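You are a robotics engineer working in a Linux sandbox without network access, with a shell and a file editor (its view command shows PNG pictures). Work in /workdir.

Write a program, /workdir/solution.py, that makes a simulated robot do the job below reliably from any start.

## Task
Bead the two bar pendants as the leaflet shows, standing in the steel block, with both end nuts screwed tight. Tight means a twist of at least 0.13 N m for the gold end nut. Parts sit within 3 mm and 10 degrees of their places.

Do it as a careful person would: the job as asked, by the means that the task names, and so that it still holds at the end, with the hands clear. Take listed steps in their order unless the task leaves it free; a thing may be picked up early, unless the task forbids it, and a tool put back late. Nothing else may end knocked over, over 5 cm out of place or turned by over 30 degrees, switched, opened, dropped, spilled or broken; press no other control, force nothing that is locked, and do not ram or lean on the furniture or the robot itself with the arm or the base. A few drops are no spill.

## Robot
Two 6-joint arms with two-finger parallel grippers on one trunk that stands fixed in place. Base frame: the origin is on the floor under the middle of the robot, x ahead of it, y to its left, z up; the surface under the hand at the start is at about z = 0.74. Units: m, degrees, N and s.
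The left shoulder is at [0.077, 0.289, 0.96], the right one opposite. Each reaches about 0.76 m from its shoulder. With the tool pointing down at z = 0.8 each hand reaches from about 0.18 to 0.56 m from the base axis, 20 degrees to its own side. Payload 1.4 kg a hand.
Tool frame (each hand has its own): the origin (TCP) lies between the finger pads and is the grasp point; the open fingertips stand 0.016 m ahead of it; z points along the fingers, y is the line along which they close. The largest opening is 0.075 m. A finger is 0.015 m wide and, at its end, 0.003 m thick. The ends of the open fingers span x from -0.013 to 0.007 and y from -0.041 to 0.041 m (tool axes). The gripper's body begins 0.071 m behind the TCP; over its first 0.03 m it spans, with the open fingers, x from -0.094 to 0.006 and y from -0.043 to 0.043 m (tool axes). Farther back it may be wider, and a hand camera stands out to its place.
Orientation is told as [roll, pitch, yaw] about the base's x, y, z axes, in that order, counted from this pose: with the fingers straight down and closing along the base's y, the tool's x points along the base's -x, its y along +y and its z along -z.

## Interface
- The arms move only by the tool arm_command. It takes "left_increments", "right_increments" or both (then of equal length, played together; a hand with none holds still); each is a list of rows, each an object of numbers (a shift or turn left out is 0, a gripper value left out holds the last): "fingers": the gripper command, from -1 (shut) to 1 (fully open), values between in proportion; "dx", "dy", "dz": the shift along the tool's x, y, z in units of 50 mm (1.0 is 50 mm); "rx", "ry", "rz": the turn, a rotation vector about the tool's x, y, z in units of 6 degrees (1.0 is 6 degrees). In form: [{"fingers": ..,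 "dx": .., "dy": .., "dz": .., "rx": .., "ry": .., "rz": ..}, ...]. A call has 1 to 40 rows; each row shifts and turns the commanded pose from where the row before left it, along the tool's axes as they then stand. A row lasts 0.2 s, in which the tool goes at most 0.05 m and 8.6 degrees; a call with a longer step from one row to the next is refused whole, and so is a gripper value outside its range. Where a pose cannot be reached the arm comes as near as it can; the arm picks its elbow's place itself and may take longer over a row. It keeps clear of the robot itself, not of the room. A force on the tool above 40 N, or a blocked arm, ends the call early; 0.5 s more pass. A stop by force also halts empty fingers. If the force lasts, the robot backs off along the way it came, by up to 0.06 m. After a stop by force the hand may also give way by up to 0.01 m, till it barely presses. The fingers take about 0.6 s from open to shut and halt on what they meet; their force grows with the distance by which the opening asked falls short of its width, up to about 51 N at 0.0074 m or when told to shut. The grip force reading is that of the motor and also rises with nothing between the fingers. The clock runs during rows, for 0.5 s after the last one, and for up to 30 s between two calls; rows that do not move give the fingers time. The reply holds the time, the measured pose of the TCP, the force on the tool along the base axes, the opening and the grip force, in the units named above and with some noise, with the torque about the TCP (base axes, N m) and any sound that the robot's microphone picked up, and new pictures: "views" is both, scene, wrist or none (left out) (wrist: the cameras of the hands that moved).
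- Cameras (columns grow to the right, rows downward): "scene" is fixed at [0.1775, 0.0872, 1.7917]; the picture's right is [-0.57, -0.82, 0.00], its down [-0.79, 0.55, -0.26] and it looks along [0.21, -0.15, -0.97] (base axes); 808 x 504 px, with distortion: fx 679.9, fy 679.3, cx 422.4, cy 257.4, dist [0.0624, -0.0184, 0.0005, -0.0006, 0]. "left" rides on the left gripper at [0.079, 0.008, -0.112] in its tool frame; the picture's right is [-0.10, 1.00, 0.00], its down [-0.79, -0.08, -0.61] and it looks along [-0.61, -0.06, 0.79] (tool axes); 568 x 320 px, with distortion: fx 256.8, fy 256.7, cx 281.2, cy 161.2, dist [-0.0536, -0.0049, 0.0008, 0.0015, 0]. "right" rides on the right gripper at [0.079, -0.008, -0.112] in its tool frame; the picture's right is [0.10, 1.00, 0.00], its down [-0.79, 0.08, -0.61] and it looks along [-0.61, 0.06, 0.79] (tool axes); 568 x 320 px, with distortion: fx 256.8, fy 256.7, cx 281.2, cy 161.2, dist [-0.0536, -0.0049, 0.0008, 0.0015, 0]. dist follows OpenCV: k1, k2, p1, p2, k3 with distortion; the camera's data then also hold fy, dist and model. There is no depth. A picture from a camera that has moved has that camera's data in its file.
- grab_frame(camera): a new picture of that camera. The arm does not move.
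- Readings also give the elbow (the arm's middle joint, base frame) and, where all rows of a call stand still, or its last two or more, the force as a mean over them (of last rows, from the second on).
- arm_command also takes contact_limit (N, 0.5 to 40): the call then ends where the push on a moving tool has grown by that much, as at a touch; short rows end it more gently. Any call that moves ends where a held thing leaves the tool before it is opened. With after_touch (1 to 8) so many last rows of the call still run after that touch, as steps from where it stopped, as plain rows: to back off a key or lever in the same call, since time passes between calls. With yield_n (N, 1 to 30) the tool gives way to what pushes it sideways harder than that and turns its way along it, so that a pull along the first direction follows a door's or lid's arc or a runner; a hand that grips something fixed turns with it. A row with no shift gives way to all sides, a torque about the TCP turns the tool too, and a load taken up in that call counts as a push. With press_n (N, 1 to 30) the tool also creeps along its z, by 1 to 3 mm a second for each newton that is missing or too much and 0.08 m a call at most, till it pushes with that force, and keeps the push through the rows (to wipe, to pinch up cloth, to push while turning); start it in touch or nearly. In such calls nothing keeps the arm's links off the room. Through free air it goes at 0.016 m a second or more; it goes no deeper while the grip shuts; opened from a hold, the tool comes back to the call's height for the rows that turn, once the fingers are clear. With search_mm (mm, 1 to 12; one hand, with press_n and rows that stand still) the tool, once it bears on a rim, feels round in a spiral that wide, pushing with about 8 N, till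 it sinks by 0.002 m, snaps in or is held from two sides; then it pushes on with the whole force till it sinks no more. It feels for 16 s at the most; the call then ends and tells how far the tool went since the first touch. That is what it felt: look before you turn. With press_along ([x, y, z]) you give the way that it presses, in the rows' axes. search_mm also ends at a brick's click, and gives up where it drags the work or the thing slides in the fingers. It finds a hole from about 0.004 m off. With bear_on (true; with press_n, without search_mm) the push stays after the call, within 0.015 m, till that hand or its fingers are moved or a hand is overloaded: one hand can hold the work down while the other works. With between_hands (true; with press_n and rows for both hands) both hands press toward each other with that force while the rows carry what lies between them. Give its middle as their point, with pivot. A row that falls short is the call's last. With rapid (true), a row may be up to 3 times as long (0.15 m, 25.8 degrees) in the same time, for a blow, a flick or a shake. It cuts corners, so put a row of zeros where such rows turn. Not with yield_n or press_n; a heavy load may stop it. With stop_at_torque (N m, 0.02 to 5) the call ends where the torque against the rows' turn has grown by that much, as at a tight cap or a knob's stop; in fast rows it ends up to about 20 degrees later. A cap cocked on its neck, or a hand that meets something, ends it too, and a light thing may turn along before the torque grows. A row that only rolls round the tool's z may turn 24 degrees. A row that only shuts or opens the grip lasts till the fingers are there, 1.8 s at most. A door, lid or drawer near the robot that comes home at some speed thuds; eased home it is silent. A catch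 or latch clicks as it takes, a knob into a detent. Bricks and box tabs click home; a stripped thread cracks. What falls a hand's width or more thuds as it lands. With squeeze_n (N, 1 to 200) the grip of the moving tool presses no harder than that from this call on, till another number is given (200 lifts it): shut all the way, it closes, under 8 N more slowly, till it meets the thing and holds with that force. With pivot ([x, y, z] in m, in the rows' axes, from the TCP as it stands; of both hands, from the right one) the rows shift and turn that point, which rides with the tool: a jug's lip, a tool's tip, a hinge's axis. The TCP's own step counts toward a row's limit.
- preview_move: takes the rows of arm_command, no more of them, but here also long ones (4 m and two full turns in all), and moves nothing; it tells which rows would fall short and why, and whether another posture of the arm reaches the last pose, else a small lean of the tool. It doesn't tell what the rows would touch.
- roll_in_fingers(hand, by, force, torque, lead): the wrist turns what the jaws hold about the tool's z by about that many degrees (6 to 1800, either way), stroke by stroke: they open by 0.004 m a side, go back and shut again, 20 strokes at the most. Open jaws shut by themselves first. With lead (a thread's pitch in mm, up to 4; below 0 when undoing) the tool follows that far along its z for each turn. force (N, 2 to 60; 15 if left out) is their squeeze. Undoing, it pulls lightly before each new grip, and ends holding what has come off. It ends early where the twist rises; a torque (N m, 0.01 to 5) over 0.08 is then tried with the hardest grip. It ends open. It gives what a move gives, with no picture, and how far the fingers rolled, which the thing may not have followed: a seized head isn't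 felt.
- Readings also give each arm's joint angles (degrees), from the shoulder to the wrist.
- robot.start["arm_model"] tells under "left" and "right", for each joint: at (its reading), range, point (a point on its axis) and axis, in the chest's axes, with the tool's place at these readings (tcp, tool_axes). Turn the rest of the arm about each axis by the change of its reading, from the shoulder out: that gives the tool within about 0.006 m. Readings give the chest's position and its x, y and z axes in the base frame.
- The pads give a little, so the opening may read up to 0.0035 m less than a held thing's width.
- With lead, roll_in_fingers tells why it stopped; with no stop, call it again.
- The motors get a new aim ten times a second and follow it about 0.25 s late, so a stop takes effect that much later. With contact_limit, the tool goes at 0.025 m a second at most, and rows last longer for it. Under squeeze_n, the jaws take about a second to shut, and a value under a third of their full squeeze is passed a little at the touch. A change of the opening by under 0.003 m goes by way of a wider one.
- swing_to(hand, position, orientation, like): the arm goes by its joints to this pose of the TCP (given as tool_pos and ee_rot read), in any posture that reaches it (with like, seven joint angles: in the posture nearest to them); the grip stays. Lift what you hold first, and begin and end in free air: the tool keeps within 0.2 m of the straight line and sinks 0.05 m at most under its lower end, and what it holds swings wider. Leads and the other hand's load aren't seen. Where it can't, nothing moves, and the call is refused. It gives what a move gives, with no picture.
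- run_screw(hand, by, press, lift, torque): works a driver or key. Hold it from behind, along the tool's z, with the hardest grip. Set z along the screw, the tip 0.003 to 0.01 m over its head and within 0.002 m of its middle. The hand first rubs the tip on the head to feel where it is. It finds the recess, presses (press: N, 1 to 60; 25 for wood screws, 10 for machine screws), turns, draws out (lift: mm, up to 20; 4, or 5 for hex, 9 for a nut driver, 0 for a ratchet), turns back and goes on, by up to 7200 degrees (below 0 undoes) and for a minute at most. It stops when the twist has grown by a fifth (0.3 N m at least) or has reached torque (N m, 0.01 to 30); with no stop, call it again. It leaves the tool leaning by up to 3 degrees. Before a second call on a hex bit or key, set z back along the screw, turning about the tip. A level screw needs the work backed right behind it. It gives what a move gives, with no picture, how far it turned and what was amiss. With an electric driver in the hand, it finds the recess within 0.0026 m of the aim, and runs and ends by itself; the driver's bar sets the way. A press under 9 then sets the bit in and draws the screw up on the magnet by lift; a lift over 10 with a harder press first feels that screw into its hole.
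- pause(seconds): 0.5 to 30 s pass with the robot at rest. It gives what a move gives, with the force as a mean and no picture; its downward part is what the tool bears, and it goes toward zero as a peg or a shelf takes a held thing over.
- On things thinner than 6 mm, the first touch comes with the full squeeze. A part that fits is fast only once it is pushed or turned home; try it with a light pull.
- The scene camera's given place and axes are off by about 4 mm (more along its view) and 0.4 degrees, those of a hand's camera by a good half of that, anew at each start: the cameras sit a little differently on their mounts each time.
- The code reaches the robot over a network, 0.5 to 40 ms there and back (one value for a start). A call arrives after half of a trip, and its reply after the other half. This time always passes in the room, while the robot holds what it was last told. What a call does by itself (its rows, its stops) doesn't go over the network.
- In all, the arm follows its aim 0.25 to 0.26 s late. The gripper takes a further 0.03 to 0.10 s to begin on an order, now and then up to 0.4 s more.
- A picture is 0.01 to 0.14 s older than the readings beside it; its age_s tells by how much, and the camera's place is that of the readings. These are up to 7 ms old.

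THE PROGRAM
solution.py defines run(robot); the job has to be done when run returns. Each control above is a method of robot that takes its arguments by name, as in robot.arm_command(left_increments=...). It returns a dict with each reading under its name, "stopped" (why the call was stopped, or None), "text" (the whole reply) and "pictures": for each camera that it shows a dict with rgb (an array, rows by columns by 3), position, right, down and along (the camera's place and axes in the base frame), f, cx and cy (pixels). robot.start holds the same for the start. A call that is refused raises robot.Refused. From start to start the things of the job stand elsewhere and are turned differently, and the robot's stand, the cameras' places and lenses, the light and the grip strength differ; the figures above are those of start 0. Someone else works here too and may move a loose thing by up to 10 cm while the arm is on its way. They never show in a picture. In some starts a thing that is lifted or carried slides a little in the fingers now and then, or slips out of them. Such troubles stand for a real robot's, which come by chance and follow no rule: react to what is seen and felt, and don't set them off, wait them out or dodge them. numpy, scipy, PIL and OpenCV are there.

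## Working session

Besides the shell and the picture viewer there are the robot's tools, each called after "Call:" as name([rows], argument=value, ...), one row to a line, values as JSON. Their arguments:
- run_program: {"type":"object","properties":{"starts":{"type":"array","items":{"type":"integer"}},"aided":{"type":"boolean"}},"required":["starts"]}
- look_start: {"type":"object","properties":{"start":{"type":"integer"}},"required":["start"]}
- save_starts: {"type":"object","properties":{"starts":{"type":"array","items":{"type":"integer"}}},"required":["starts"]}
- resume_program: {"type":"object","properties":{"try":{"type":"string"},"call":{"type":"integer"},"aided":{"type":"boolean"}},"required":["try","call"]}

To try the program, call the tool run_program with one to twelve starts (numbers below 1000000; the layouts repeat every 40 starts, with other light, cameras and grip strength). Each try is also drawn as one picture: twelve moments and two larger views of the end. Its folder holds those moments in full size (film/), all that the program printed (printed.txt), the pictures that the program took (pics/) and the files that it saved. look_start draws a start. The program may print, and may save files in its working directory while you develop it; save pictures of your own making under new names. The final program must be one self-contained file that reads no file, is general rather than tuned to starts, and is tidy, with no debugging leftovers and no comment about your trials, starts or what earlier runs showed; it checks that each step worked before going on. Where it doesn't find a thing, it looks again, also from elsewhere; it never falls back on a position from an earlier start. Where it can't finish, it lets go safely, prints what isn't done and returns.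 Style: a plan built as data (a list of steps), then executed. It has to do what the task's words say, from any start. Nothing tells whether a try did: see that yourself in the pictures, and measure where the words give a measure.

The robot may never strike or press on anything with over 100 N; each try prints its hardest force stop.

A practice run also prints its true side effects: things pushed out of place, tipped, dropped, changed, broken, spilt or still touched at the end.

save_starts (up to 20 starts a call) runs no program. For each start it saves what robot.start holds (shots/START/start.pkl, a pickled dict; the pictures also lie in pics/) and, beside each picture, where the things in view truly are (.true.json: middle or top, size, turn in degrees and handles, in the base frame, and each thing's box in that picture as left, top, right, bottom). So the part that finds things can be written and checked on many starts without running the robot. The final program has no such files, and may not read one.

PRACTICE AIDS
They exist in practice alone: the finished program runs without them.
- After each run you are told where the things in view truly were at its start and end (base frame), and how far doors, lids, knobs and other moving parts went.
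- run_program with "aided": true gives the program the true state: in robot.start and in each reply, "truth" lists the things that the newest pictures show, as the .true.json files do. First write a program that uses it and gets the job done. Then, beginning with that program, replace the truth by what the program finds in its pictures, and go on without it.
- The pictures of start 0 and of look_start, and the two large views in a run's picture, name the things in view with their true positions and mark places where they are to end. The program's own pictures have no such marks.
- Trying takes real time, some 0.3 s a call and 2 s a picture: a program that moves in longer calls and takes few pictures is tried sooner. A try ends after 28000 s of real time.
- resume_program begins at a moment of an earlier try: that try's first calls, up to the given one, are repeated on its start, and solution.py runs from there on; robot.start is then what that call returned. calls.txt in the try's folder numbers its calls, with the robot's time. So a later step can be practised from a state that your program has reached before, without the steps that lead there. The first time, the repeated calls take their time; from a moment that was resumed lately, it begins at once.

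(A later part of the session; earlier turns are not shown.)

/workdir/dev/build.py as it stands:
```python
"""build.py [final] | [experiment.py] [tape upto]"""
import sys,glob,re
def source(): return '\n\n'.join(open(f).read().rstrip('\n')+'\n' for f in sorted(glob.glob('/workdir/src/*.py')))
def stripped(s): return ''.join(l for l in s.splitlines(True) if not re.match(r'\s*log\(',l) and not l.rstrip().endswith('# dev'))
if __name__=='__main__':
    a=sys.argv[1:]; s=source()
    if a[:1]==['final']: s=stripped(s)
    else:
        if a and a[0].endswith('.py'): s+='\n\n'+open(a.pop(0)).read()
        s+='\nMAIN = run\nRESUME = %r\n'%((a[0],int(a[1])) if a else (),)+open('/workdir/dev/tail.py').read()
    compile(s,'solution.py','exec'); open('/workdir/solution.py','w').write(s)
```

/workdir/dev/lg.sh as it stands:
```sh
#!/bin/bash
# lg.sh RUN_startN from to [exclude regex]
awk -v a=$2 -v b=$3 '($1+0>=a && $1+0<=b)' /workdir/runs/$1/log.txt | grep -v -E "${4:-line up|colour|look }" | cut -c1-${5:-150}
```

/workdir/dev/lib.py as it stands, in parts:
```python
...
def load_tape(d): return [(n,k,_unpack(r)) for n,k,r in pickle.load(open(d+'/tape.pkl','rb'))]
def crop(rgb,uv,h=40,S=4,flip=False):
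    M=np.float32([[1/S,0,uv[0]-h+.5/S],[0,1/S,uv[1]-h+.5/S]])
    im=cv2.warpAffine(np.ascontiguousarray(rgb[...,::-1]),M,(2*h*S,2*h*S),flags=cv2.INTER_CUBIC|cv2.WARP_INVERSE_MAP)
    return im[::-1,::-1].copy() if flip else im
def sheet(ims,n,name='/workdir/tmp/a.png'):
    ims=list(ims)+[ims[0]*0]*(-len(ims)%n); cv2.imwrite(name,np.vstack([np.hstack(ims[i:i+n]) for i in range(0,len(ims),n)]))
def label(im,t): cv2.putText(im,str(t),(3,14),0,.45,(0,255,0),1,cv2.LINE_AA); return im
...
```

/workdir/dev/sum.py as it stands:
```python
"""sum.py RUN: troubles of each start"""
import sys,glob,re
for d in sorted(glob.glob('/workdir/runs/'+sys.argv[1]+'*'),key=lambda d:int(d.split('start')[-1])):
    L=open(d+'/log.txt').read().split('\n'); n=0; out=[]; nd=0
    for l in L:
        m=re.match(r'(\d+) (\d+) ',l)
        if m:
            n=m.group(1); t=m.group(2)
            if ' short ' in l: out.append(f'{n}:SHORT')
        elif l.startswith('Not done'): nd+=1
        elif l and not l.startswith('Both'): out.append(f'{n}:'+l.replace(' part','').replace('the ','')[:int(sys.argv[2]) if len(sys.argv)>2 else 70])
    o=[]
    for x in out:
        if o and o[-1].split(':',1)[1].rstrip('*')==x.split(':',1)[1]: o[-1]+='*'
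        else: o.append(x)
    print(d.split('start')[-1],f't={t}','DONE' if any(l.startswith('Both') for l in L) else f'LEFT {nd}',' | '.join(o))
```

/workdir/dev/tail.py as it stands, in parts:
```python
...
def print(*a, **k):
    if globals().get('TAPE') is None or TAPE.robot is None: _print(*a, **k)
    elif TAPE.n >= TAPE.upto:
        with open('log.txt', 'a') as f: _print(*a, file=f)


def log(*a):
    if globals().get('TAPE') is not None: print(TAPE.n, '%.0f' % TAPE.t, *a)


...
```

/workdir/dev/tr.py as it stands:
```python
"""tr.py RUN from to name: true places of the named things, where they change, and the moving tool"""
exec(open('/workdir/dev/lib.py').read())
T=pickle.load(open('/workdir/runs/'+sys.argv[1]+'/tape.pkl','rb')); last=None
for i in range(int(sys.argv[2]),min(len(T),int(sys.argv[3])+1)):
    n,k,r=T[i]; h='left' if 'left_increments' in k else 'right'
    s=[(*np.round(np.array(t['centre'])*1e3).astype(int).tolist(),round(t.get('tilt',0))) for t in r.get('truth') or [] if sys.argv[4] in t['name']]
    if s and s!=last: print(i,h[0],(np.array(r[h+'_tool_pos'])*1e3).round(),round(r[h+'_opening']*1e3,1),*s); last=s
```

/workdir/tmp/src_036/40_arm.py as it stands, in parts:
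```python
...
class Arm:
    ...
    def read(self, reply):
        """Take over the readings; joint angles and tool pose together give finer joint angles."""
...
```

Call:
run_program(starts=[401,403,405,406,413,414,418,419,420,428,437,416], aided=true)

```text
start 401: the program ran to its end; ended at 1095 s after 627 calls; force stops 0; side effects: none; picture: runs/037_start401/film.png
truly, at the start (base frame, m): gold pendant bar middle [0.525, -0.22, 0.79], turned -90.0 degrees; red bead middle [0.618, -0.09, 0.746], turned -127.0 degrees; white bead middle [0.395, -0.113, 0.756], turned -168.0 degrees; black bead middle [0.315, 0.095, 0.746], turned -108.0 degrees; white bead middle [0.507, 0.14, 0.756], turned 167.0 degrees; gold pendant bar middle [0.525, -0.28, 0.79], turned -90.0 degrees; green bead middle [0.548, 0.046, 0.756], turned -146.0 degrees; blue bead middle [0.54, 0.336, 0.746], turned 81.0 degrees; yellow bead middle [0.393, 0.002, 0.756], turned -8.0 degrees; blue bead middle [0.32, 0.158, 0.746], turned 32.0 degrees; gold end nut middle [0.557, -0.146, 0.758], turned 104.0 degrees; gold end nut middle [0.558, -0.32, 0.758], turned 8.0 degrees; steel beading block middle [0.485, -0.05, 0.763], turned -90.0 degrees; grey beading board middle [0.475, -0.05, 0.752], turned -90.0 degrees; purple bead middle [0.42, 0.172, 0.756], turned -90.0 degrees; pink bead middle [0.475, 0.22, 0.756], turned -90.0 degrees
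truly, at the end (base frame, m): gold pendant bar middle [0.485, -0.015, 0.802], turned -95.0 degrees; red bead middle [0.485, -0.015, 0.791], turned -130.0 degrees; white bead middle [0.485, -0.015, 0.826], turned 94.0 degrees; black bead middle [0.485, -0.015, 0.814], turned -107.0 degrees; white bead middle [0.485, -0.015, 0.802], turned 139.0 degrees; gold pendant bar middle [0.485, -0.085, 0.802], turned -94.0 degrees; green bead middle [0.485, -0.085, 0.791], turned -163.0 degrees; blue bead middle [0.485, -0.085, 0.802], turned 21.0 degrees; yellow bead middle [0.485, -0.085, 0.814], turned -32.0 degrees; blue bead middle [0.485, -0.085, 0.826], turned -4.0 degrees; gold end nut middle [0.485, -0.015, 0.84], turned 69.0 degrees; gold end nut middle [0.485, -0.085, 0.84], turned -40.0 degrees; purple bead middle [0.42, 0.172, 0.756], turned -90.0 degrees; pink bead middle [0.475, 0.22, 0.756], turned -90.0 degrees
calls 627 pictures 108

start 403: the program ran to its end; ended at 1088 s after 600 calls; force stops 0; side effects: none; picture: runs/037_start403/film.png
truly, at the start (base frame, m): gold pendant bar middle [0.525, -0.12, 0.79], turned -90.0 degrees; red bead middle [0.325, 0.016, 0.746], turned 69.0 degrees; white bead middle [0.448, 0.448, 0.746], turned -58.0 degrees; black bead middle [0.569, 0.014, 0.756], turned 153.0 degrees; white bead middle [0.336, 0.25, 0.746], turned 113.0 degrees; gold pendant bar middle [0.525, -0.18, 0.79], turned -90.0 degrees; green bead middle [0.411, -0.014, 0.756], turned 93.0 degrees; blue bead middle [0.416, 0.405, 0.746], turned 15.0 degrees; yellow bead middle [0.619, -0.03, 0.746], turned -158.0 degrees; blue bead middle [0.563, 0.398, 0.746], turned -120.0 degrees; gold end nut middle [0.522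, -0.084, 0.758], turned -79.0 degrees; gold end nut middle [0.568, -0.243, 0.758], turned 119.0 degrees; purple bead middle [0.42, 0.272, 0.756], turned -90.0 degrees; steel beading block middle [0.485, 0.05, 0.763], turned -90.0 degrees; grey beading board middle [0.475, 0.05, 0.752], turned -90.0 degrees; teal display cloth middle [0.655, -0.485, 0.766]
truly, at the end (base frame, m): gold pendant bar middle [0.485, 0.085, 0.802], turned -95.0 degrees; red bead middle [0.485, 0.085, 0.791], turned 83.0 degrees; white bead middle [0.485, 0.085, 0.802], turned -97.0 degrees; black bead middle [0.485, 0.085, 0.814], turned -179.0 degrees; white bead middle [0.485, 0.085, 0.826], turned 95.0 degrees; gold pendant bar middle [0.485, 0.015, 0.802], turned -95.0 degrees; green bead middle [0.485, 0.015, 0.791], turned 98.0 degrees; blue bead middle [0.485, 0.015, 0.802], turned -40.0 degrees; yellow bead middle [0.484, 0.015, 0.814], turned -172.0 degrees; blue bead middle [0.484, 0.015, 0.826], turned -173.0 degrees; gold end nut middle [0.485, 0.085, 0.84], turned -175.0 degrees; gold end nut middle [0.485, 0.015, 0.84], turned 85.0 degrees; purple bead middle [0.42, 0.272, 0.756], turned -90.0 degrees; pink bead middle [0.475, 0.32, 0.756], turned -90.0 degrees
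calls 600 pictures 100

start 405: the program ran to its end; ended at 921 s after 453 calls; force stops 0; side effects: none; picture: runs/037_start405/film.png
truly, at the start (base frame, m): gold pendant bar middle [0.475, -0.27, 0.79], turned -90.0 degrees; red bead middle [0.515, 0.26, 0.746], turned 50.0 degrees; white bead middle [0.277, 0.162, 0.746], turned 167.0 degrees; black bead middle [0.411, 0.205, 0.756], turned -88.0 degrees; white bead middle [0.342, -0.045, 0.756], turned -129.0 degrees; gold pendant bar middle [0.475, -0.33, 0.79], turned -90.0 degrees; green bead middle [0.415, 0.288, 0.746], turned 60.0 degrees; blue bead middle [0.374, -0.007, 0.756], turned -105.0 degrees; yellow bead middle [0.328, -0.136, 0.756], turned -99.0 degrees; blue bead middle [0.505, -0.139, 0.756], turned 150.0 degrees; gold end nut middle [0.411, -0.234, 0.758], turned -104.0 degrees; gold end nut middle [0.552, -0.386, 0.748], turned -160.0 degrees; purple bead middle [0.37, 0.122, 0.756], turned -90.0 degrees; pink bead middle [0.425, 0.17, 0.756], turned -90.0 degrees; steel beading block middle [0.435, -0.1, 0.763], turned -90.0 degrees; grey beading board middle [0.425, -0.1, 0.752], turned -90.0 degrees
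truly, at the end (base frame, m): gold pendant bar middle [0.435, -0.065, 0.802], turned -94.0 degrees; red bead middle [0.435, -0.065, 0.791], turned 3.0 degrees; white bead middle [0.435, -0.065, 0.802], turned 138.0 degrees; black bead middle [0.435, -0.066, 0.814], turned -113.0 degrees; white bead middle [0.435, -0.065, 0.826], turned -143.0 degrees; gold pendant bar middle [0.435, -0.135, 0.802], turned -95.0 degrees; green bead middle [0.434, -0.135, 0.791], turned -47.0 degrees; blue bead middle [0.434, -0.135, 0.802], turned -136.0 degrees; yellow bead middle [0.434, -0.135, 0.814], turned -109.0 degrees; blue bead middle [0.434, -0.135, 0.826], turned 134.0 degrees; gold end nut middle [0.435, -0.065, 0.84], turned -126.0 degrees; gold end nut middle [0.435, -0.135, 0.84], turned -179.0 degrees; pink bead middle [0.425, 0.17, 0.756], turned -90.0 degrees; purple bead middle [0.37, 0.122, 0.756], turned -90.0 degrees; yellow polishing cloth middle [0.59, 0.427, 0.757]
calls 453 pictures 98

start 406: the program ran to its end; ended at 1161 s after 614 calls; force stops 0; side effects: none; picture: runs/037_start406/film.png
truly, at the start (base frame, m): gold pendant bar middle [0.525, -0.27, 0.79], turned -90.0 degrees; red bead middle [0.33, 0.137, 0.746], turned -56.0 degrees; white bead middle [0.313, 0.223, 0.746], turned 112.0 degrees; black bead middle [0.56, 0.139, 0.756], turned 71.0 degrees; white bead middle [0.546, 0.244, 0.746], turned 56.0 degrees; gold pendant bar middle [0.525, -0.33, 0.79], turned -90.0 degrees; green bead middle [0.324, 0.1, 0.746], turned 55.0 degrees; blue bead middle [0.314, -0.139, 0.746], turned -44.0 degrees; yellow bead middle [0.62, -0.057, 0.746], turned -81.0 degrees; blue bead middle [0.31, -0.029, 0.746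], turned 43.0 degrees; gold end nut middle [0.598, -0.247, 0.748], turned 66.0 degrees; gold end nut middle [0.478, -0.405, 0.758], turned -169.0 degrees; purple bead middle [0.42, 0.122, 0.756], turned -90.0 degrees; pink bead middle [0.475, 0.17, 0.756], turned -90.0 degrees; steel beading block middle [0.485, -0.1, 0.763], turned -90.0 degrees; grey beading board middle [0.475, -0.1, 0.752], turned -90.0 degrees
truly, at the end (base frame, m): gold pendant bar middle [0.485, -0.065, 0.802], turned -95.0 degrees; red bead middle [0.485, -0.065, 0.791], turned -89.0 degrees; white bead middle [0.485, -0.065, 0.826], turned 83.0 degrees; black bead middle [0.485, -0.065, 0.814], turned 44.0 degrees; white bead middle [0.485, -0.064, 0.802], turned 26.0 degrees; gold pendant bar middle [0.485, -0.135, 0.802], turned -95.0 degrees; green bead middle [0.484, -0.135, 0.791], turned 8.0 degrees; blue bead middle [0.485, -0.135, 0.826], turned -54.0 degrees; yellow bead middle [0.485, -0.135, 0.814], turned 59.0 degrees; blue bead middle [0.484, -0.135, 0.802], turned 10.0 degrees; gold end nut middle [0.485, -0.065, 0.84], turned 56.0 degrees; gold end nut middle [0.485, -0.135, 0.84], turned 174.0 degrees; purple bead middle [0.42, 0.122, 0.756], turned -90.0 degrees; pink bead middle [0.475, 0.17, 0.756], turned -90.0 degrees
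calls 614 pictures 123

start 413: the program ran to its end; ended at 1104 s after 569 calls; force stops 0; side effects: none; picture: runs/037_start413/film.png
truly, at the start (base frame, m): gold pendant bar middle [0.525, -0.32, 0.79], turned -90.0 degrees; red bead middle [0.415, -0.185, 0.756], turned -107.0 degrees; white bead middle [0.384, -0.221, 0.756], turned -48.0 degrees; black bead middle [0.532, 0.225, 0.746], turned -159.0 degrees; white bead middle [0.413, -0.144, 0.756], turned -93.0 degrees; gold pendant bar middle [0.525, -0.38, 0.79], turned -90.0 degrees; green bead middle [0.341, -0.07, 0.746], turned -95.0 degrees; blue bead middle [0.621, 0.05, 0.746], turned -63.0 degrees; yellow bead middle [0.461, 0.208, 0.746], turned 163.0 degrees; blue bead middle [0.694, 0.075, 0.746], turned -44.0 degrees; gold end nut middle [0.423, -0.288, 0.758], turned 165.0 degrees; gold end nut middle [0.51, -0.458, 0.758], turned -41.0 degrees; steel beading block middle [0.485, -0.15, 0.763], turned -90.0 degrees; purple bead middle [0.42, 0.072, 0.756], turned -90.0 degrees; grey beading board middle [0.475, -0.15, 0.752], turned -90.0 degrees; pink bead middle [0.475, 0.12, 0.756], turned -90.0 degrees
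truly, at the end (base frame, m): gold pendant bar middle [0.485, -0.115, 0.802], turned -95.0 degrees; red bead middle [0.484, -0.115, 0.791], turned -103.0 degrees; white bead middle [0.485, -0.115, 0.826], turned -44.0 degrees; black bead middle [0.485, -0.115, 0.814], turned 159.0 degrees; white bead middle [0.485, -0.115, 0.802], turned -101.0 degrees; gold pendant bar middle [0.484, -0.185, 0.802], turned -95.0 degrees; green bead middle [0.484, -0.185, 0.791], turned -132.0 degrees; blue bead middle [0.484, -0.185, 0.826], turned -89.0 degrees; yellow bead middle [0.485, -0.185, 0.814], turned 106.0 degrees; blue bead middle [0.484, -0.185, 0.802], turned -57.0 degrees; gold end nut middle [0.485, -0.115, 0.84], turned 141.0 degrees; gold end nut middle [0.484, -0.185, 0.84], turned -83.0 degrees; pink bead middle [0.475, 0.12, 0.756], turned -90.0 degrees; purple bead middle [0.42, 0.072, 0.756], turned -90.0 degrees
calls 569 pictures 120

start 414: the program ran to its end; ended at 1012 s after 468 calls; force stops 0; side effects: none; picture: runs/037_start414/film.png
truly, at the start (base frame, m): gold pendant bar middle [0.425, -0.17, 0.79], turned -90.0 degrees; red bead middle [0.477, 0.173, 0.756], turned -163.0 degrees; white bead middle [0.348, 0.343, 0.747], turned -178.0 degrees; black bead middle [0.299, 0.267, 0.756], turned 38.0 degrees; white bead middle [0.475, 0.125, 0.756], turned -61.0 degrees; gold pendant bar middle [0.425, -0.23, 0.79], turned -90.0 degrees; green bead middle [0.439, 0.361, 0.746], turned 71.0 degrees; blue bead middle [0.223, 0.145, 0.746], turned 4.0 degrees; yellow bead middle [0.447, 0.089, 0.756], turned -34.0 degrees; blue bead middle [0.244, 0.048, 0.746], turned 51.0 degrees; gold end nut middle [0.475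, -0.111, 0.758], turned 6.0 degrees; gold end nut middle [0.512, -0.22, 0.748], turned 58.0 degrees; purple bead middle [0.32, 0.222, 0.756], turned -90.0 degrees; pink bead middle [0.375, 0.27, 0.756], turned -90.0 degrees; steel beading block middle [0.385, 0.0, 0.763], turned -90.0 degrees; grey beading board middle [0.375, 0.0, 0.752], turned -90.0 degrees
truly, at the end (base frame, m): gold pendant bar middle [0.385, 0.035, 0.802], turned -94.0 degrees; red bead middle [0.385, 0.035, 0.791], turned 165.0 degrees; white bead middle [0.385, 0.035, 0.802], turned 1.0 degrees; black bead middle [0.385, 0.035, 0.814], turned 29.0 degrees; white bead middle [0.385, 0.035, 0.826], turned -70.0 degrees; gold pendant bar middle [0.385, -0.035, 0.802], turned -95.0 degrees; green bead middle [0.384, -0.035, 0.791], turned 0.0 degrees; blue bead middle [0.385, -0.035, 0.826], turned -46.0 degrees; yellow bead middle [0.385, -0.035, 0.814], turned -74.0 degrees; blue bead middle [0.384, -0.035, 0.802], turned 90.0 degrees; gold end nut middle [0.385, 0.035, 0.84], turned -15.0 degrees; gold end nut middle [0.385, -0.035, 0.84], turned -1.0 degrees; pink bead middle [0.375, 0.27, 0.756], turned -90.0 degrees; purple bead middle [0.32, 0.222, 0.756], turned -90.0 degrees; yellow polishing cloth middle [0.54, 0.527, 0.757]; teal display cloth middle [0.555, -0.535, 0.766]
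calls 468 pictures 115

start 418: the program ran to its end; ended at 1077 s after 590 calls; force stops 0; side effects: none; picture: runs/037_start418/film.png
truly, at the start (base frame, m): gold pendant bar middle [0.525, -0.22, 0.79], turned -90.0 degrees; red bead middle [0.31, -0.012, 0.746], turned 70.0 degrees; white bead middle [0.505, 0.174, 0.756], turned -95.0 degrees; black bead middle [0.707, 0.163, 0.746], turned 106.0 degrees; white bead middle [0.312, -0.141, 0.746], turned 131.0 degrees; gold pendant bar middle [0.525, -0.28, 0.79], turned -90.0 degrees; green bead middle [0.472, 0.116, 0.756], turned 174.0 degrees; blue bead middle [0.512, 0.048, 0.756], turned -164.0 degrees; yellow bead middle [0.406, -0.197, 0.756], turned -108.0 degrees; blue bead middle [0.409, 0.258, 0.756], turned 115.0 degrees; gold end nut middle [0.488, -0.175, 0.758], turned -57.0 degrees; gold end nut middle [0.461, -0.317, 0.758], turned -54.0 degrees; purple bead middle [0.42, 0.172, 0.756], turned -90.0 degrees; pink bead middle [0.475, 0.22, 0.756], turned -90.0 degrees; steel beading block middle [0.485, -0.05, 0.763], turned -90.0 degrees; grey beading board middle [0.475, -0.05, 0.752], turned -90.0 degrees
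truly, at the end (base frame, m): gold pendant bar middle [0.485, -0.015, 0.802], turned -95.0 degrees; red bead middle [0.485, -0.015, 0.791], turned 47.0 degrees; white bead middle [0.485, -0.015, 0.802], turned -120.0 degrees; black bead middle [0.485, -0.015, 0.814], turned 76.0 degrees; white bead middle [0.485, -0.015, 0.826], turned 136.0 degrees; gold pendant bar middle [0.485, -0.085, 0.802], turned -95.0 degrees; green bead middle [0.484, -0.085, 0.791], turned 119.0 degrees; blue bead middle [0.484, -0.085, 0.826], turned 60.0 degrees; yellow bead middle [0.484, -0.085, 0.814], turned 161.0 degrees; blue bead middle [0.484, -0.085, 0.802], turned 58.0 degrees; gold end nut middle [0.485, -0.015, 0.84], turned -90.0 degrees; gold end nut middle [0.485, -0.085, 0.84], turned -86.0 degrees; purple bead middle [0.42, 0.172, 0.756], turned -90.0 degrees; pink bead middle [0.475, 0.22, 0.756], turned -90.0 degrees
calls 590 pictures 108

start 419: the program ran to its end; ended at 1157 s after 621 calls; force stops 0; side effects: none; picture: runs/037_start419/film.png
truly, at the start (base frame, m): gold pendant bar middle [0.525, -0.27, 0.79], turned -90.0 degrees; red bead middle [0.379, 0.051, 0.756], turned 177.0 degrees; white bead middle [0.522, 0.078, 0.756], turned -117.0 degrees; black bead middle [0.554, 0.012, 0.756], turned 132.0 degrees; white bead middle [0.645, -0.106, 0.746], turned 101.0 degrees; gold pendant bar middle [0.525, -0.33, 0.79], turned -90.0 degrees; green bead middle [0.461, 0.246, 0.746], turned 142.0 degrees; blue bead middle [0.336, -0.204, 0.746], turned -76.0 degrees; yellow bead middle [0.411, -0.031, 0.756], turned -47.0 degrees; blue bead middle [0.549, -0.062, 0.756], turned 123.0 degrees; gold end nut middle [0.557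, -0.189, 0.758], turned 71.0 degrees; gold end nut middle [0.566, -0.366, 0.758], turned 179.0 degrees; steel beading block middle [0.485, -0.1, 0.763], turned -90.0 degrees; grey beading board middle [0.475, -0.1, 0.752], turned -90.0 degrees; purple bead middle [0.42, 0.122, 0.756], turned -90.0 degrees; pink bead middle [0.475, 0.17, 0.756], turned -90.0 degrees
truly, at the end (base frame, m): gold pendant bar middle [0.485, -0.065, 0.802], turned -95.0 degrees; red bead middle [0.485, -0.065, 0.791], turned -166.0 degrees; white bead middle [0.485, -0.065, 0.802], turned -131.0 degrees; black bead middle [0.485, -0.065, 0.814], turned 113.0 degrees; white bead middle [0.485, -0.065, 0.826], turned 90.0 degrees; gold pendant bar middle [0.485, -0.135, 0.802], turned -95.0 degrees; green bead middle [0.484, -0.135, 0.791], turned 95.0 degrees; blue bead middle [0.484, -0.135, 0.826], turned -75.0 degrees; yellow bead middle [0.484, -0.135, 0.814], turned -75.0 degrees; blue bead middle [0.484, -0.135, 0.802], turned 63.0 degrees; gold end nut middle [0.485, -0.065, 0.84], turned 51.0 degrees; gold end nut middle [0.485, -0.135, 0.84], turned 148.0 degrees; pink bead middle [0.475, 0.17, 0.756], turned -90.0 degrees; purple bead middle [0.42, 0.122, 0.756], turned -90.0 degrees
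calls 621 pictures 124

start 420: the program ran to its end; ended at 1199 s after 559 calls; force stops 0; side effects: none; picture: runs/037_start420/film.png
truly, at the start (base frame, m): gold pendant bar middle [0.425, -0.12, 0.79], turned -90.0 degrees; red bead middle [0.317, -0.023, 0.756], turned -1.0 degrees; white bead middle [0.542, 0.116, 0.747], turned 88.0 degrees; black bead middle [0.222, 0.281, 0.746], turned 127.0 degrees; white bead middle [0.276, 0.294, 0.756], turned 31.0 degrees; gold pendant bar middle [0.425, -0.18, 0.79], turned -90.0 degrees; green bead middle [0.467, 0.26, 0.756], turned -147.0 degrees; blue bead middle [0.342, -0.086, 0.756], turned 129.0 degrees; yellow bead middle [0.211, -0.109, 0.746], turned -108.0 degrees; blue bead middle [0.244, -0.046, 0.746], turned -12.0 degrees; gold end nut middle [0.484, -0.097, 0.758], turned -22.0 degrees; gold end nut middle [0.424, -0.28, 0.747], turned -10.0 degrees; purple bead middle [0.32, 0.272, 0.756], turned -90.0 degrees; pink bead middle [0.375, 0.32, 0.756], turned -90.0 degrees; steel beading block middle [0.385, 0.05, 0.763], turned -90.0 degrees; grey beading board middle [0.375, 0.05, 0.752], turned -90.0 degrees
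truly, at the end (base frame, m): gold pendant bar middle [0.385, 0.085, 0.802], turned -95.0 degrees; red bead middle [0.385, 0.084, 0.791], turned 19.0 degrees; white bead middle [0.385, 0.085, 0.826], turned 28.0 degrees; black bead middle [0.385, 0.085, 0.814], turned 49.0 degrees; white bead middle [0.385, 0.085, 0.802], turned 51.0 degrees; gold pendant bar middle [0.385, 0.015, 0.802], turned -95.0 degrees; green bead middle [0.384, 0.015, 0.791], turned 156.0 degrees; blue bead middle [0.385, 0.015, 0.826], turned 143.0 degrees; yellow bead middle [0.385, 0.015, 0.814], turned -95.0 degrees; blue bead middle [0.385, 0.015, 0.802], turned -65.0 degrees; gold end nut middle [0.385, 0.085, 0.84], turned -35.0 degrees; gold end nut middle [0.385, 0.015, 0.84], turned -99.0 degrees; purple bead middle [0.32, 0.272, 0.756], turned -90.0 degrees; teal display cloth middle [0.555, -0.485, 0.766]
calls 559 pictures 157

start 428: the program ran to its end; ended at 1397 s after 838 calls; force stops 0; side effects: none; picture: runs/037_start428/film.png
truly, at the start (base frame, m): gold pendant bar middle [0.525, -0.17, 0.79], turned -90.0 degrees; red bead middle [0.403, 0.007, 0.756], turned 99.0 degrees; white bead middle [0.632, 0.143, 0.746], turned -41.0 degrees; black bead middle [0.375, 0.202, 0.756], turned -130.0 degrees; white bead middle [0.521, -0.119, 0.756], turned -63.0 degrees; gold pendant bar middle [0.525, -0.23, 0.79], turned -90.0 degrees; green bead middle [0.31, 0.241, 0.747], turned -99.0 degrees; blue bead middle [0.309, 0.107, 0.746], turned -167.0 degrees; yellow bead middle [0.424, -0.075, 0.756], turned -34.0 degrees; blue bead middle [0.544, 0.361, 0.746], turned 45.0 degrees; gold end nut middle [0.564, -0.08, 0.758], turned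 -93.0 degrees; gold end nut middle [0.442, -0.262, 0.758], turned -54.0 degrees; purple bead middle [0.42, 0.222, 0.756], turned -90.0 degrees; pink bead middle [0.475, 0.27, 0.756], turned -90.0 degrees; steel beading block middle [0.485, 0.0, 0.763], turned -90.0 degrees; grey beading board middle [0.475, 0.0, 0.752], turned -90.0 degrees
truly, at the end (base frame, m): gold pendant bar middle [0.485, 0.035, 0.802], turned -95.0 degrees; red bead middle [0.485, 0.035, 0.791], turned 84.0 degrees; white bead middle [0.485, 0.035, 0.802], turned -61.0 degrees; black bead middle [0.485, 0.035, 0.814], turned -148.0 degrees; white bead middle [0.485, 0.035, 0.826], turned -170.0 degrees; gold pendant bar middle [0.485, -0.035, 0.802], turned -95.0 degrees; green bead middle [0.484, -0.035, 0.791], turned -66.0 degrees; blue bead middle [0.484, -0.035, 0.826], turned -163.0 degrees; yellow bead middle [0.484, -0.035, 0.814], turned -27.0 degrees; blue bead middle [0.484, -0.035, 0.802], turned 6.0 degrees; gold end nut middle [0.485, 0.035, 0.84], turned -132.0 degrees; gold end nut middle [0.485, -0.035, 0.84], turned -91.0 degrees; purple bead middle [0.42, 0.222, 0.756], turned -90.0 degrees; pink bead middle [0.475, 0.27, 0.756], turned -90.0 degrees
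calls 838 pictures 135

start 437: the program ran to its end; ended at 1089 s after 515 calls; force stops 0; side effects: none; picture: runs/037_start437/film.png
truly, at the start (base frame, m): gold pendant bar middle [0.425, -0.27, 0.79], turned -90.0 degrees; red bead middle [0.44, 0.187, 0.756], turned -115.0 degrees; white bead middle [0.527, -0.064, 0.746], turned -152.0 degrees; black bead middle [0.575, 0.129, 0.746], turned 29.0 degrees; white bead middle [0.471, 0.011, 0.756], turned -57.0 degrees; gold pendant bar middle [0.425, -0.33, 0.79], turned -90.0 degrees; green bead middle [0.239, -0.209, 0.746], turned 103.0 degrees; blue bead middle [0.453, -0.048, 0.756], turned -9.0 degrees; yellow bead middle [0.241, 0.224, 0.746], turned 166.0 degrees; blue bead middle [0.255, -0.008, 0.746], turned 92.0 degrees; gold end nut middle [0.327, -0.219, 0.758], turned 171.0 degrees; gold end nut middle [0.412, -0.431, 0.747], turned -147.0 degrees; purple bead middle [0.32, 0.122, 0.756], turned -90.0 degrees; steel beading block middle [0.385, -0.1, 0.763], turned -90.0 degrees; grey beading board middle [0.375, -0.1, 0.752], turned -90.0 degrees; pink bead middle [0.375, 0.17, 0.756], turned -90.0 degrees
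truly, at the end (base frame, m): gold pendant bar middle [0.385, -0.065, 0.802], turned -95.0 degrees; red bead middle [0.385, -0.065, 0.791], turned 155.0 degrees; white bead middle [0.385, -0.065, 0.826], turned -179.0 degrees; black bead middle [0.385, -0.065, 0.814], turned -28.0 degrees; white bead middle [0.385, -0.065, 0.802], turned -39.0 degrees; gold pendant bar middle [0.385, -0.135, 0.802], turned -95.0 degrees; green bead middle [0.384, -0.135, 0.791], turned 47.0 degrees; blue bead middle [0.384, -0.135, 0.826], turned -8.0 degrees; yellow bead middle [0.384, -0.135, 0.814], turned 96.0 degrees; blue bead middle [0.384, -0.135, 0.802], turned -166.0 degrees; gold end nut middle [0.385, -0.065, 0.84], turned 154.0 degrees; gold end nut middle [0.385, -0.135, 0.84], turned 3.0 degrees; pink bead middle [0.375, 0.17, 0.756], turned -90.0 degrees; purple bead middle [0.32, 0.122, 0.756], turned -90.0 degrees; yellow polishing cloth middle [0.54, 0.427, 0.757]; steel beading block middle [0.385, -0.1, 0.763], turned -90.0 degrees
calls 515 pictures 117

start 416: the program ran to its end; ended at 1041 s after 500 calls; force stops 0; side effects: none; picture: runs/037_start416/film.png
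truly, at the start (base frame, m): gold pendant bar middle [0.375, -0.27, 0.79], turned -90.0 degrees; red bead middle [0.192, -0.049, 0.746], turned -145.0 degrees; white bead middle [0.243, -0.034, 0.756], turned 63.0 degrees; white bead middle [0.278, -0.239, 0.756], turned -13.0 degrees; gold pendant bar middle [0.375, -0.33, 0.79], turned -90.0 degrees; green bead middle [0.411, 0.084, 0.756], turned 6.0 degrees; blue bead middle [0.498, 0.012, 0.746], turned -95.0 degrees; yellow bead middle [0.432, 0.05, 0.756], turned 2.0 degrees; blue bead middle [0.198, -0.189, 0.746], turned 81.0 degrees; gold end nut middle [0.346, -0.192, 0.758], turned -31.0 degrees; gold end nut middle [0.338, -0.418, 0.746], turned -180.0 degrees; purple bead middle [0.27, 0.122, 0.756], turned -90.0 degrees; steel beading block middle [0.335, -0.1, 0.763], turned -90.0 degrees; pink bead middle [0.325, 0.17, 0.756], turned -90.0 degrees; grey beading board middle [0.325, -0.1, 0.752], turned -90.0 degrees; leaflet middle [0.637, -0.129, 0.873], turned -88.0 degrees
truly, at the end (base frame, m): gold pendant bar middle [0.335, -0.065, 0.802], turned -95.0 degrees; red bead middle [0.335, -0.065, 0.791], turned -145.0 degrees; white bead middle [0.335, -0.066, 0.802], turned 9.0 degrees; black bead middle [0.335, -0.066, 0.814], turned 30.0 degrees; white bead middle [0.335, -0.066, 0.826], turned 3.0 degrees; gold pendant bar middle [0.335, -0.135, 0.802], turned -94.0 degrees; green bead middle [0.335, -0.135, 0.791], turned -3.0 degrees; blue bead middle [0.335, -0.135, 0.802], turned -94.0 degrees; yellow bead middle [0.335, -0.135, 0.814], turned -32.0 degrees; blue bead middle [0.335, -0.135, 0.826], turned 85.0 degrees; gold end nut middle [0.335, -0.065, 0.84], turned -105.0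 degrees; gold end nut middle [0.335, -0.135, 0.84], turned -50.0 degrees; pink bead middle [0.325, 0.17, 0.756], turned -90.0 degrees; purple bead middle [0.27, 0.122, 0.756], turned -90.0 degrees; steel beading block middle [0.335, -0.1, 0.763], turned -90.0 degrees; grey beading board middle [0.325, -0.1, 0.752], turned -90.0 degrees
calls 500 pictures 115
```

```bash
cd /workdir; python3 dev/sum.py 037; grep -h pulled runs/037_*/log.txt | awk '{print $NF}' | sort -n | tr '\n' ' '; grep -l "EXCEPTION\|!!!!" runs/037*/log.txt; cp -r src tmp/src_037; python3 dev/build.py final; python3 dev/lint.py; awk 'length>118{print FILENAME": "FNR": "length}' solution.py; grep -n "#" solution.py | grep -v "# -----"
```

```text
401 t=1085 DONE 
403 t=1077 DONE 
405 t=912 DONE 
406 t=1152 DONE 112:string white (left): white is not where it was seen
413 t=1096 DONE 
414 t=1002 DONE 178:string black (left): black is not where it was seen
416 t=1033 DONE 
418 t=1066 DONE 
419 t=1148 DONE 74:string red (left): red is not where it was seen | 324:string white (left): no white was found
420 t=1190 DONE 71:string red (left): red is not where it was seen
428 t=1388 DONE 395:string white (left): white is not in its place
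437 t=1080 DONE 
0.2 0.202 0.202 0.202 0.203 0.203 0.206 0.209 0.209 0.213 0.214 0.215 0.217 0.218 0.219 0.219 0.225 0.226 0.226 0.231 0.232 0.236 0.263 0.298 unused top []
unused attrs []
unused in tighten ['name']
UNDEFINED top x
UNDEFINED top y
UNDEFINED top a
UNDEFINED top r
UNDEFINED top z
UNDEFINED top s
lines 2212 long [(1870, 121)]
solution.py: 1596: 120
solution.py: 1870: 121
357:# Rounded edges show a little off the box: (outward, upward) for near top, far top and foot.
741:# Against the grey board: logs of red over green, of blue over green, and of brightness.
1035:    HELD_UP = np.radians(3.2)       # the shoulder's lag, for each metre of reach, that friction cannot explain
1639:# Place over the board, yaw, lean and opening of the left hand; the right hand mirrors them.
1870:        margin = 0.12 if (seen.centre - tip.centre) @ (tip.centre - view.p) > 0 else 0.25    # a glint can pass for a tip
1905:WRIST_STIFFNESS = 0.15      # N m for each degree that the wrist lags
1943:                with suppress(Trouble):     # from so low, the trunk may hide it
```

```bash
cd /workdir; sh dev/lg.sh 037_start428 365 440 "look|line up|colour|seen at" 190 | head -60;  python3 dev/tr.py 037_start428 372 420 white | cut -c1-140 | head -40
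```

```text
371 558     lower [5.57 3.47] [1.21 1.71]
373 560     lower [3.47 2.21] [1.85 1.71]
373 560     down [ 4.48  3.35 -3.79] [-0.02  1.85 -0.8   0.63 -0.    0.01]
375 562     lower [ 4.71 -8.42] [1.84 1.71]
375 562     again [  2.03  -0.32 -16.92] [-0.03  1.84 -1.79  1.09  0.03  0.06]
378 565 lowered [ 1.51  1.58 -4.19]
378 565 through [-7.83 -2.91  0.  ] 0.45 0.02
384 571 on bar white [0.23 2.55 0.  ] 0.14
388 576 on bar white [-0.17  2.98  0.  ] 0.16
391 580 on bar white [2.49 0.94 0.  ] 0.16
395 585 on bar white [ 3.04 -0.91  0.  ] 0.09
395 585 ===== string white left 1
428 637 bars 0.09 0.06
428 637 survey pink:0.88/4.8 blue:0.83/4.5 nut:0.68/4.8 purple:0.67/3.9 nut:0.59/3.8 white:0.56/3.3
428 637 parts pink[484. 271.] blue[318. 107.] nut[ 452. -261.] purple[429. 223.] nut[574. -79.] white[519.  50.]
428 637 grip white [519.39  49.64 782.  ] left [30. 12.] [ 3.08  0.   12.03] True
431 648 sighted white [ 0.05 -0.11  0.  ] 0.42 [519.44  49.53 782.  ]
431 648 resting 0.96 1.4
440 667 sighted white [ 0.53 -0.02  0.  ] 0.74 [519.98  49.51 782.  ]
440 667 inspected white 4 1.51 1.28 0 [0. 0. 1.] 0.0
440 667 grip white [519.73  49.77 782.  ] left [30. 12.] [ 3.08  0.   12.03] True
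372 r [494.  34. 855.] 13.5 (485, 35, 803, 0) (490, 37, 845, 2)
374 r [492.  32. 842.] 13.5 (482, 33, 803, 5) (488, 35, 831, 2)
376 r [492.  32. 837.] 13.5 (482, 34, 803, 6) (487, 36, 827, 1)
379 r [492.  32. 837.] 13.5 (482, 33, 803, 6) (487, 36, 827, 1)
381 r [492.  32. 837.] 24.4 (485, 34, 803, 0) (510, 50, 782, 180)
```

```bash
cd /workdir; sh dev/lg.sh 037_start428 355 373 "look|colour|seen at" 150; python3 - <<'E'
import glob,re
import numpy as np
rows=[];top=[]
for f in sorted(glob.glob('/workdir/runs/03[4-7]_*/log.txt')):
    L=open(f).read().split('\n'); nw=0; step=''; cnt={}
    for i,l in enumerate(L):
        if '=====' in l:
            w=l.split(); step=' '.join(w[3:6])
            if w[6]=='0': cnt[step]=cnt.get(step,0)+1
        if ' again ' in l:
            d=[x for x in L[:i] if ' down [' in x][-1]
            v=lambda s:np.array(re.findall(r'\[(.*?)\]',s)[0].split(),float)
            nxt=[x for x in L[i:] if 'on bar' in x or ' over ' in x or '=====' in x][0]
            print(f[-11:-8],l.split()[0],step,v(d),round(np.hypot(*v(d)[:2]),1),v(l),nxt.split()[2:4],nxt.split()[-1])
        if ' through ' in l and cnt.get(step)==2:
            w=l.replace('[',' ').replace(']',' ').split(); top.append((float(w[6])-float(w[7]),float(w[6]),float(w[7]),round(np.hypot(float(w[3]),float(w[4])),1),f[-11:-8],w[0]))
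top.sort(); print(len(top)); print(*top[-12:],sep='\n'); print(np.percentile([t[2] for t in top],[0,5,25,50]))
E
```

```text
355 541 hold [ 1.35  0.13 12.94] [ 0.    0.12 -0.  ] 0.62
355 541 rod [1.6  0.67 0.  ] 0.69
355 541   over [-0.45  3.09 13.84]
355 541     line up [-3.18 -2.63] [-0.06  0.16 -1.02  0.76  0.15  0.12]
357 543     line up [-0.33 -0.78] [-0.01  0.04 -1.04  0.2  -0.47  0.06]
359 545     lower [ 6.11 -1.64] [0.45 1.7 ]
359 545     line up [-0.37 -0.94] [-0.    0.45  0.   -0.01 -0.07 -0.05]
361 547     line up [ 0.8  -0.58] [-0.03  0.6  -1.85  1.01 -0.39  0.01]
363 550     line up [-4.13  0.01] [-0.05  0.7  -1.38  0.96 -0.25  0.03]
365 552     line up [ 0.21 -0.52] [-0.04  0.56 -1.18  0.49 -0.05 -0.03]
367 554     line up [-1.54  0.15] [ 0.03 -0.65  1.95 -1.15 -0.25 -0.01]
371 558     lower [5.57 3.47] [1.21 1.71]
373 560     lower [3.47 2.21] [1.85 1.71]
373 560     down [ 4.48  3.35 -3.79] [-0.02  1.85 -0.8   0.63 -0.    0.01]
283 124 string red left [-1.18  0.51 -4.58] 1.3 [-2.35 -0.02 -8.42] ['on', 'bar'] 0.99
283 221 string black left [-0.77  0.54 -4.09] 0.9 [ -3.06   0.11 -11.16] ['on', 'bar'] 1.01
286 197 string blue right [-1.45 -0.8  -4.74] 1.7 [ -4.07  -0.17 -10.34] ['on', 'bar'] 1.03
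286 224 string black left [-0.27  0.56 -4.1 ] 0.6 [ -3.19   0.52 -13.16] ['on', 'bar'] 0.97
288 106 string red left [ 1.31  1.17 -1.46] 1.8 [ 3.61  0.71 -2.24] ['over', '[-1.17'] 11.61]
288 116 string red left [ 0.59  0.19 -1.37] 0.6 [ 5.58 -0.03 -1.79] ['over', '[-0.82'] 9.25]
288 127 string red left [ 0.44  0.66 -1.68] 0.8 [ 2.59  0.37 -1.89] ['over', '[-1.33'] 8.89]
288 145 string red left [ 0.14  0.35 -1.58] 0.4 [ 2.73 -0.87 -1.77] ['=====', 'string'] 1
288 446 string white left [-0.24 -0.96 -4.09] 1.0 [-1.69 -0.65 -7.47] ['on', 'bar'] 0.79
290 225 string black left [-1.36  1.08 -4.54] 1.7 [ -3.56   0.04 -12.33] ['on', 'bar'] 1.0
290 300 string blue right [-2.02 -0.51 -4.73] 2.1 [-2.78  0.02 -7.51] ['on', 'bar'] 0.78
299 259 string yellow right [-0.79 -0.38 -4.34] 0.9 [-2.09 -0.07 -9.22] ['on', 'bar'] 0.96
304 73 string red left [-1.17  1.06 -4.32] 1.6 [ -3.58   0.25 -10.59] ['on', 'bar'] 1.03
304 144 string blue right [-0.88  1.   -4.27] 1.3 [-1.23  0.04 -7.36] ['on', 'bar'] 0.97
304 181 string yellow right [-0.91  0.95 -4.72] 1.3 [-2.3  -0.04 -8.58] ['on', 'bar'] 0.98
304 205 string white left [-0.79  1.18 -4.77] 1.4 [-2.7   0.43 -9.16] ['on', 'bar'] 0.67
310 207 string black left [-0.13  0.51 -4.52] 0.5 [-1.48  0.37 -9.48] ['on', 'bar'] 1.03
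310 274 string blue right [-1.72 -1.1  -4.61] 2.0 [-3.18  0.43 -8.1 ] ['on', 'bar'] 0.79
312 233 string blue right [-0.83 -0.74 -4.08] 1.1 [-2.36 -0.2  -7.78] ['on', 'bar'] 0.94
315 77 string red left [-0.63 -0.9  -4.57] 1.1 [-2.19 -0.26 -9.6 ] ['on', 'bar'] 0.98
315 139 string blue right [-0.83  1.1  -4.79] 1.4 [-2.38  0.51 -8.28] ['on', 'bar'] 1.0
316 286 string white left [-0.79 -1.34 -4.57] 1.6 [-2.58 -0.5  -7.49] ['on', 'bar'] 0.76
318 81 string red left [-1.05 -1.66 -4.4 ] 2.0 [ -3.69  -0.58 -10.27] ['on', 'bar'] 0.91
318 189 string black left [-1.09  0.92 -4.56] 1.4 [-2.53  0.   -8.58] ['on', 'bar'] 1.01
318 211 string yellow right [-0.51  1.57 -4.64] 1.7 [-2.96  0.68 -9.97] ['on', 'bar'] 0.97
320 137 string red left [-0.8  -0.31 -4.22] 0.9 [ -1.89   0.09 -10.33] ['on', 'bar'] 0.9
332 239 string blue right [-1.42  0.71 -4.69] 1.6 [-2.36 -0.33 -7.83] ['on', 'bar'] 0.89
336 271 string black left [-1.06  1.7  -4.8 ] 2.0 [-2.19 -0.04 -6.89] ['on', 'bar'] 1.01
336 329 string white left [-0.62 -0.11 -4.03] 0.6 [-1.66 -0.54 -9.49] ['on', 'bar'] 0.7
336 563 cap nut right [ 1.67 -3.68 -1.32] 4.0 [ 6.7  -0.49 -1.74] ['over', '[-0.6'] 7.19]
337 90 string red left [-0.43  0.55 -4.44] 0.7 [-2.14  0.21 -8.84] ['on', 'bar'] 0.97
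340 83 string red left [-0.61 -0.78 -4.36] 1.0 [ -2.83  -0.41 -10.69] ['on', 'bar'] 0.94
340 107 string green right [-0.1   0.09 -2.69] 0.1 [ 1.71  0.16 -3.29] ['over', '[-0.64'] 11.42]
340 117 string green right [ 0.31 -0.55 -2.83] 0.6 [ 2.84 -0.36 -2.95] ['over', '['] 12.31]
340 124 string green right [-0.81  0.35 -4.06] 0.9 [-0.31 -0.13 -6.71] ['on', 'bar'] 0.91
341 90 string red left [-0.93 -0.71 -4.  ] 1.2 [-1.24 -0.13 -7.79] ['on', 'bar'] 0.98
342 156 string black left [ 0.07 -0.12 -4.04] 0.1 [-1.84  0.02 -9.91] ['on', 'bar'] 0.97
342 206 string yellow right [-0.5   1.2  -4.07] 1.3 [ -3.31   0.43 -10.39] ['on', 'bar'] 0.96
346 152 string blue right [-1.93  2.28 -4.42] 3.0 [-4.03  0.58 -9.91] ['on', 'bar'] 0.99
346 212 string white left [-0.9   0.24 -4.66] 0.9 [-1.55 -0.5  -7.01] ['on', 'bar'] 0.74
346 235 string blue right [-0.96  0.08 -4.72] 1.0 [-1.86 -0.62 -6.7 ] ['on', 'bar'] 0.95
349 107 string red left [ 2.65 -2.76 -3.03] 3.8 [ 8.09  0.22 -2.72] ['over', '[-5.84'] 12.84]
349 120 string red left [ 0.04  0.63 -4.72] 0.6 [ -2.65   0.56 -12.37] ['on', 'bar'] 1.02
353 74 string red left [-0.72 -0.26 -4.24] 0.8 [-1.08  0.86 -7.75] ['on', 'bar'] 0.94
353 161 string white left [-0.77  1.25 -4.24] 1.5 [-2.62  0.23 -8.55] ['on', 'bar'] 0.71
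353 233 string white left [-1.23  1.66 -4.74] 2.1 [-3.23  0.31 -9.14] ['on', 'bar'] 0.59
359 90 string green right [-1.18  1.32 -4.06] 1.8 [ -3.06   0.66 -10.37] ['on', 'bar'] 1.01
359 131 string blue right [-1.06 -0.12 -4.5 ] 1.1 [-3.06  0.56 -9.8 ] ['on', 'bar'] 1.02
359 168 string yellow right [-1.5   1.39 -4.74] 2.0 [-2.53  0.09 -7.42] ['on', 'bar'] 1.03
329 87 string red left [-1.19 -1.44 -4.69] 1.9 [-2.78 -0.44 -8.69] ['on', 'bar'] 1.01
329 193 string black left [-0.62  1.09 -4.75] 1.3 [-2.49  0.21 -8.86] ['on', 'bar'] 0.99
329 250 string white left [-0.87  0.84 -4.52] 1.2 [-2.14  0.13 -8.87] ['on', 'bar'] 0.69
340 130 string white left [-1.49  1.26 -4.73] 2.0 [-2.82  0.6  -9.03] ['on', 'bar'] 0.72
364 74 string red left [-0.73  1.08 -4.13] 1.3 [-3.19  0.46 -9.8 ] ['on', 'bar'] 0.93
364 90 string green right [-0.85  1.52 -4.71] 1.7 [ -3.1    0.44 -10.79] ['on', 'bar'] 0.89
364 123 string white left [-1.32  1.56 -4.39] 2.0 [-4.23  0.29 -9.69] ['on', 'bar'] 0.6
364 164 string black left [-0.49  0.32 -4.21] 0.6 [-1.9   0.11 -8.36] ['on', 'bar'] 0.89
367 166 string blue right [-1.04  0.99 -4.02] 1.4 [-2.11 -0.18 -8.01] ['on', 'bar'] 0.85
371 269 string yellow right [ 0.12 -0.04 -4.34] 0.1 [-1.31 -0.23 -9.95] ['on', 'bar'] 0.98
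371 330 string blue right [-0.11 -0.5  -4.57] 0.5 [-1.4  -0.42 -8.24] ['on', 'bar'] 0.75
371 487 cap nut right [-0.71 -0.19 -3.55] 0.7 [-0.33 -0.1  -4.18] ['on', 'bar'] 0.74
375 368 string blue right [-1.06 -0.07 -4.48] 1.1 [ -1.92   0.46 -10.48] ['on', 'bar'] 0.71
380 309 string blue right [-1.03  1.43 -4.34] 1.8 [-3.48  0.49 -9.13] ['on', 'bar'] 0.92
385 88 string red left [-1.82 -1.1  -4.75] 2.1 [-2.95  0.2  -8.31] ['on', 'bar'] 0.96
385 109 string green right [-0.73 -0.93 -4.25] 1.2 [-2.69 -0.46 -8.62] ['on', 'bar'] 0.85
385 184 string black left [-0.77  0.08 -4.07] 0.8 [-1.18 -0.42 -7.72] ['on', 'bar'] 1.0
387 298 string black left [-1.09  1.07 -4.49] 1.5 [ -2.9    0.12 -10.22] ['on', 'bar'] 0.96
391 303 cap nut left [-0.23 -0.09 -1.59] 0.2 [ 3.44  0.08 -1.84] ['over', '[-0.83'] 8.46]
401 232 string blue right [-0.97  0.66 -4.31] 1.2 [ -2.28  -0.12 -11.2 ] ['on', 'bar'] 0.94
403 200 string black left [-1.14  0.58 -4.75] 1.3 [-1.94  0.   -7.76] ['on', 'bar'] 1.02
405 117 string green right [-1.06  1.24 -4.68] 1.6 [ -4.3    0.11 -13.9 ] ['on', 'bar'] 0.94
405 171 string blue right [-1.54 -0.95 -4.64] 1.8 [-2.97 -0.32 -8.75] ['on', 'bar'] 1.0
405 192 string black left [ 0.16  0.18 -4.09] 0.2 [ -1.49   0.32 -10.75] ['on', 'bar'] 0.92
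413 197 string blue right [-0.57 -0.98 -4.19] 1.1 [-2.63 -1.07 -9.9 ] ['on', 'bar'] 1.0
414 99 string green right [-1.    1.62 -4.8 ] 1.9 [-2.58  0.46 -6.91] ['on', 'bar'] 0.91
414 137 string white left [-0.55 -0.44 -4.22] 0.7 [-1.26  0.06 -8.04] ['on', 'bar'] 0.87
414 224 string yellow right [-1.24  0.62 -4.62] 1.4 [-1.94 -0.39 -8.21] ['on', 'bar'] 0.94
416 202 string yellow right [-1.56  1.98 -4.74] 2.5 [-3.27 -0.36 -9.29] ['on', 'bar'] 0.94
419 179 string green right [-1.55 -0.17 -4.45] 1.6 [ -3.16   0.48 -10.47] ['on', 'bar'] 0.91
419 215 string white left [-0.49  0.09 -4.62] 0.5 [ -3.26  -0.59 -11.17] ['on', 'bar'] 0.72
420 124 string green right [-1.09  0.99 -4.74] 1.5 [-2.61  0.26 -8.03] ['on', 'bar'] 0.94
420 201 string black left [ 0.05 -0.62 -4.09] 0.6 [ -3.14  -0.56 -13.23] ['on', 'bar'] 0.84
428 125 string red left [ 7.77  6.64 -1.43] 10.2 [  6.78   0.28 -14.63] ['over', '[-2.74'] 9.05]
428 298 string black left [-0.56  0.43 -4.68] 0.7 [-1.56  0.21 -8.1 ] ['on', 'bar'] 0.99
428 375 string white left [ 4.48  3.35 -3.79] 5.6 [  2.03  -0.32 -16.92] ['on', 'bar'] 0.14
437 194 string black left [-0.59  0.99 -4.78] 1.2 [-2.11  0.12 -8.02] ['on', 'bar'] 0.99
437 317 cap nut left [ 2.39  1.38 -1.49] 2.8 [ 3.83  0.18 -6.4 ] ['on', 'bar'] 0.77
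95
(0.04999999999999999, 0.39, 0.34, np.float64(3.1), '337', '342')
(0.05999999999999994, 0.59, 0.53, np.float64(2.0), '387', '368')
(0.06, 0.22, 0.16, np.float64(10.6), '419', '411')
(0.06, 0.4, 0.34, np.float64(2.2), '312', '322')
(0.060000000000000026, 0.28, 0.22, np.float64(12.4), '320', '314')
(0.08000000000000002, 0.39, 0.31, np.float64(5.6), '316', '248')
(0.09, 0.19, 0.1, np.float64(2.7), '416', '284')
(0.09, 0.26, 0.17, np.float64(13.6), '362', '307')
(0.17, 0.33, 0.16, np.float64(5.2), '315', '199')
(0.2, 0.25, 0.05, np.float64(10.8), '364', '236')
(0.43, 0.45, 0.02, np.float64(8.4), '428', '378')
(0.55, 0.4, -0.15, np.float64(7.2), '428', '481')
[-0.15   0.16   0.335  0.41 ]
```

```bash
cd /workdir; sh dev/lg.sh 037_start428 462 490 "look|colour|seen at|line up" 150; python3 - <<'E'
exec(open('/workdir/dev/lib.py').read())
ims=[]
for d,n in (('037_start428',378),('037_start428',481),('034_start315',199),('036_start364',236)):
    T=load_tape('runs/'+d)
    for h,p in T[n][2]['pictures'].items(): ims.append(label(crop(p['rgb'],(280,150),40,4,True),f'{d} {n} {h[0]}'))
sheet(ims,4)
E
```

```text
462 698     lower [4.1  4.01] [1.25 1.61]
462 698 touch 1.0
465 700 sighted white [0.73 0.49 0.  ] 0.36 [519.22  48.68 782.  ]
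465 700 off [ 1.42 -0.82  0.52]
466 702 shut 13.7
469 705 SLID 7.381278879181587 0.33
469 705 hold [ 3.17 -0.81 19.54] [ 1.5  -0.81  7.22] 0.23
472 710 hold [ 4.52 -1.19 19.26] [ 1.35 -0.38 -0.28] 0.27
472 710 rod [ 0.05 -0.49  0.  ] 0.71
472 710   over [-0.98 -0.61 14.17]
476 715     lower [10.45  1.45] [0.9  1.58]
478 718     lower [11.45 -2.74] [0.55 1.57]
478 718     down [-1.92  1.08 -8.74] [-0.04  0.55  0.05 -0.15  0.02  0.01]
481 720 lowered [-0.9   0.21 -3.67]
481 720 through [ 6.6  -2.81  0.  ] 0.4 -0.15
487 726 on bar white [-0.71  0.35  0.  ] 0.87
487 726 ===== string blue right 0
487 726 grip blue [318.39 107.14 746.  ] left [-45.  21.] [ 1.    0.   13.07] True
490 732 sighted blue [ 0.86 -0.96  0.  ] 1.07 [319.25 106.18 746.  ]
```

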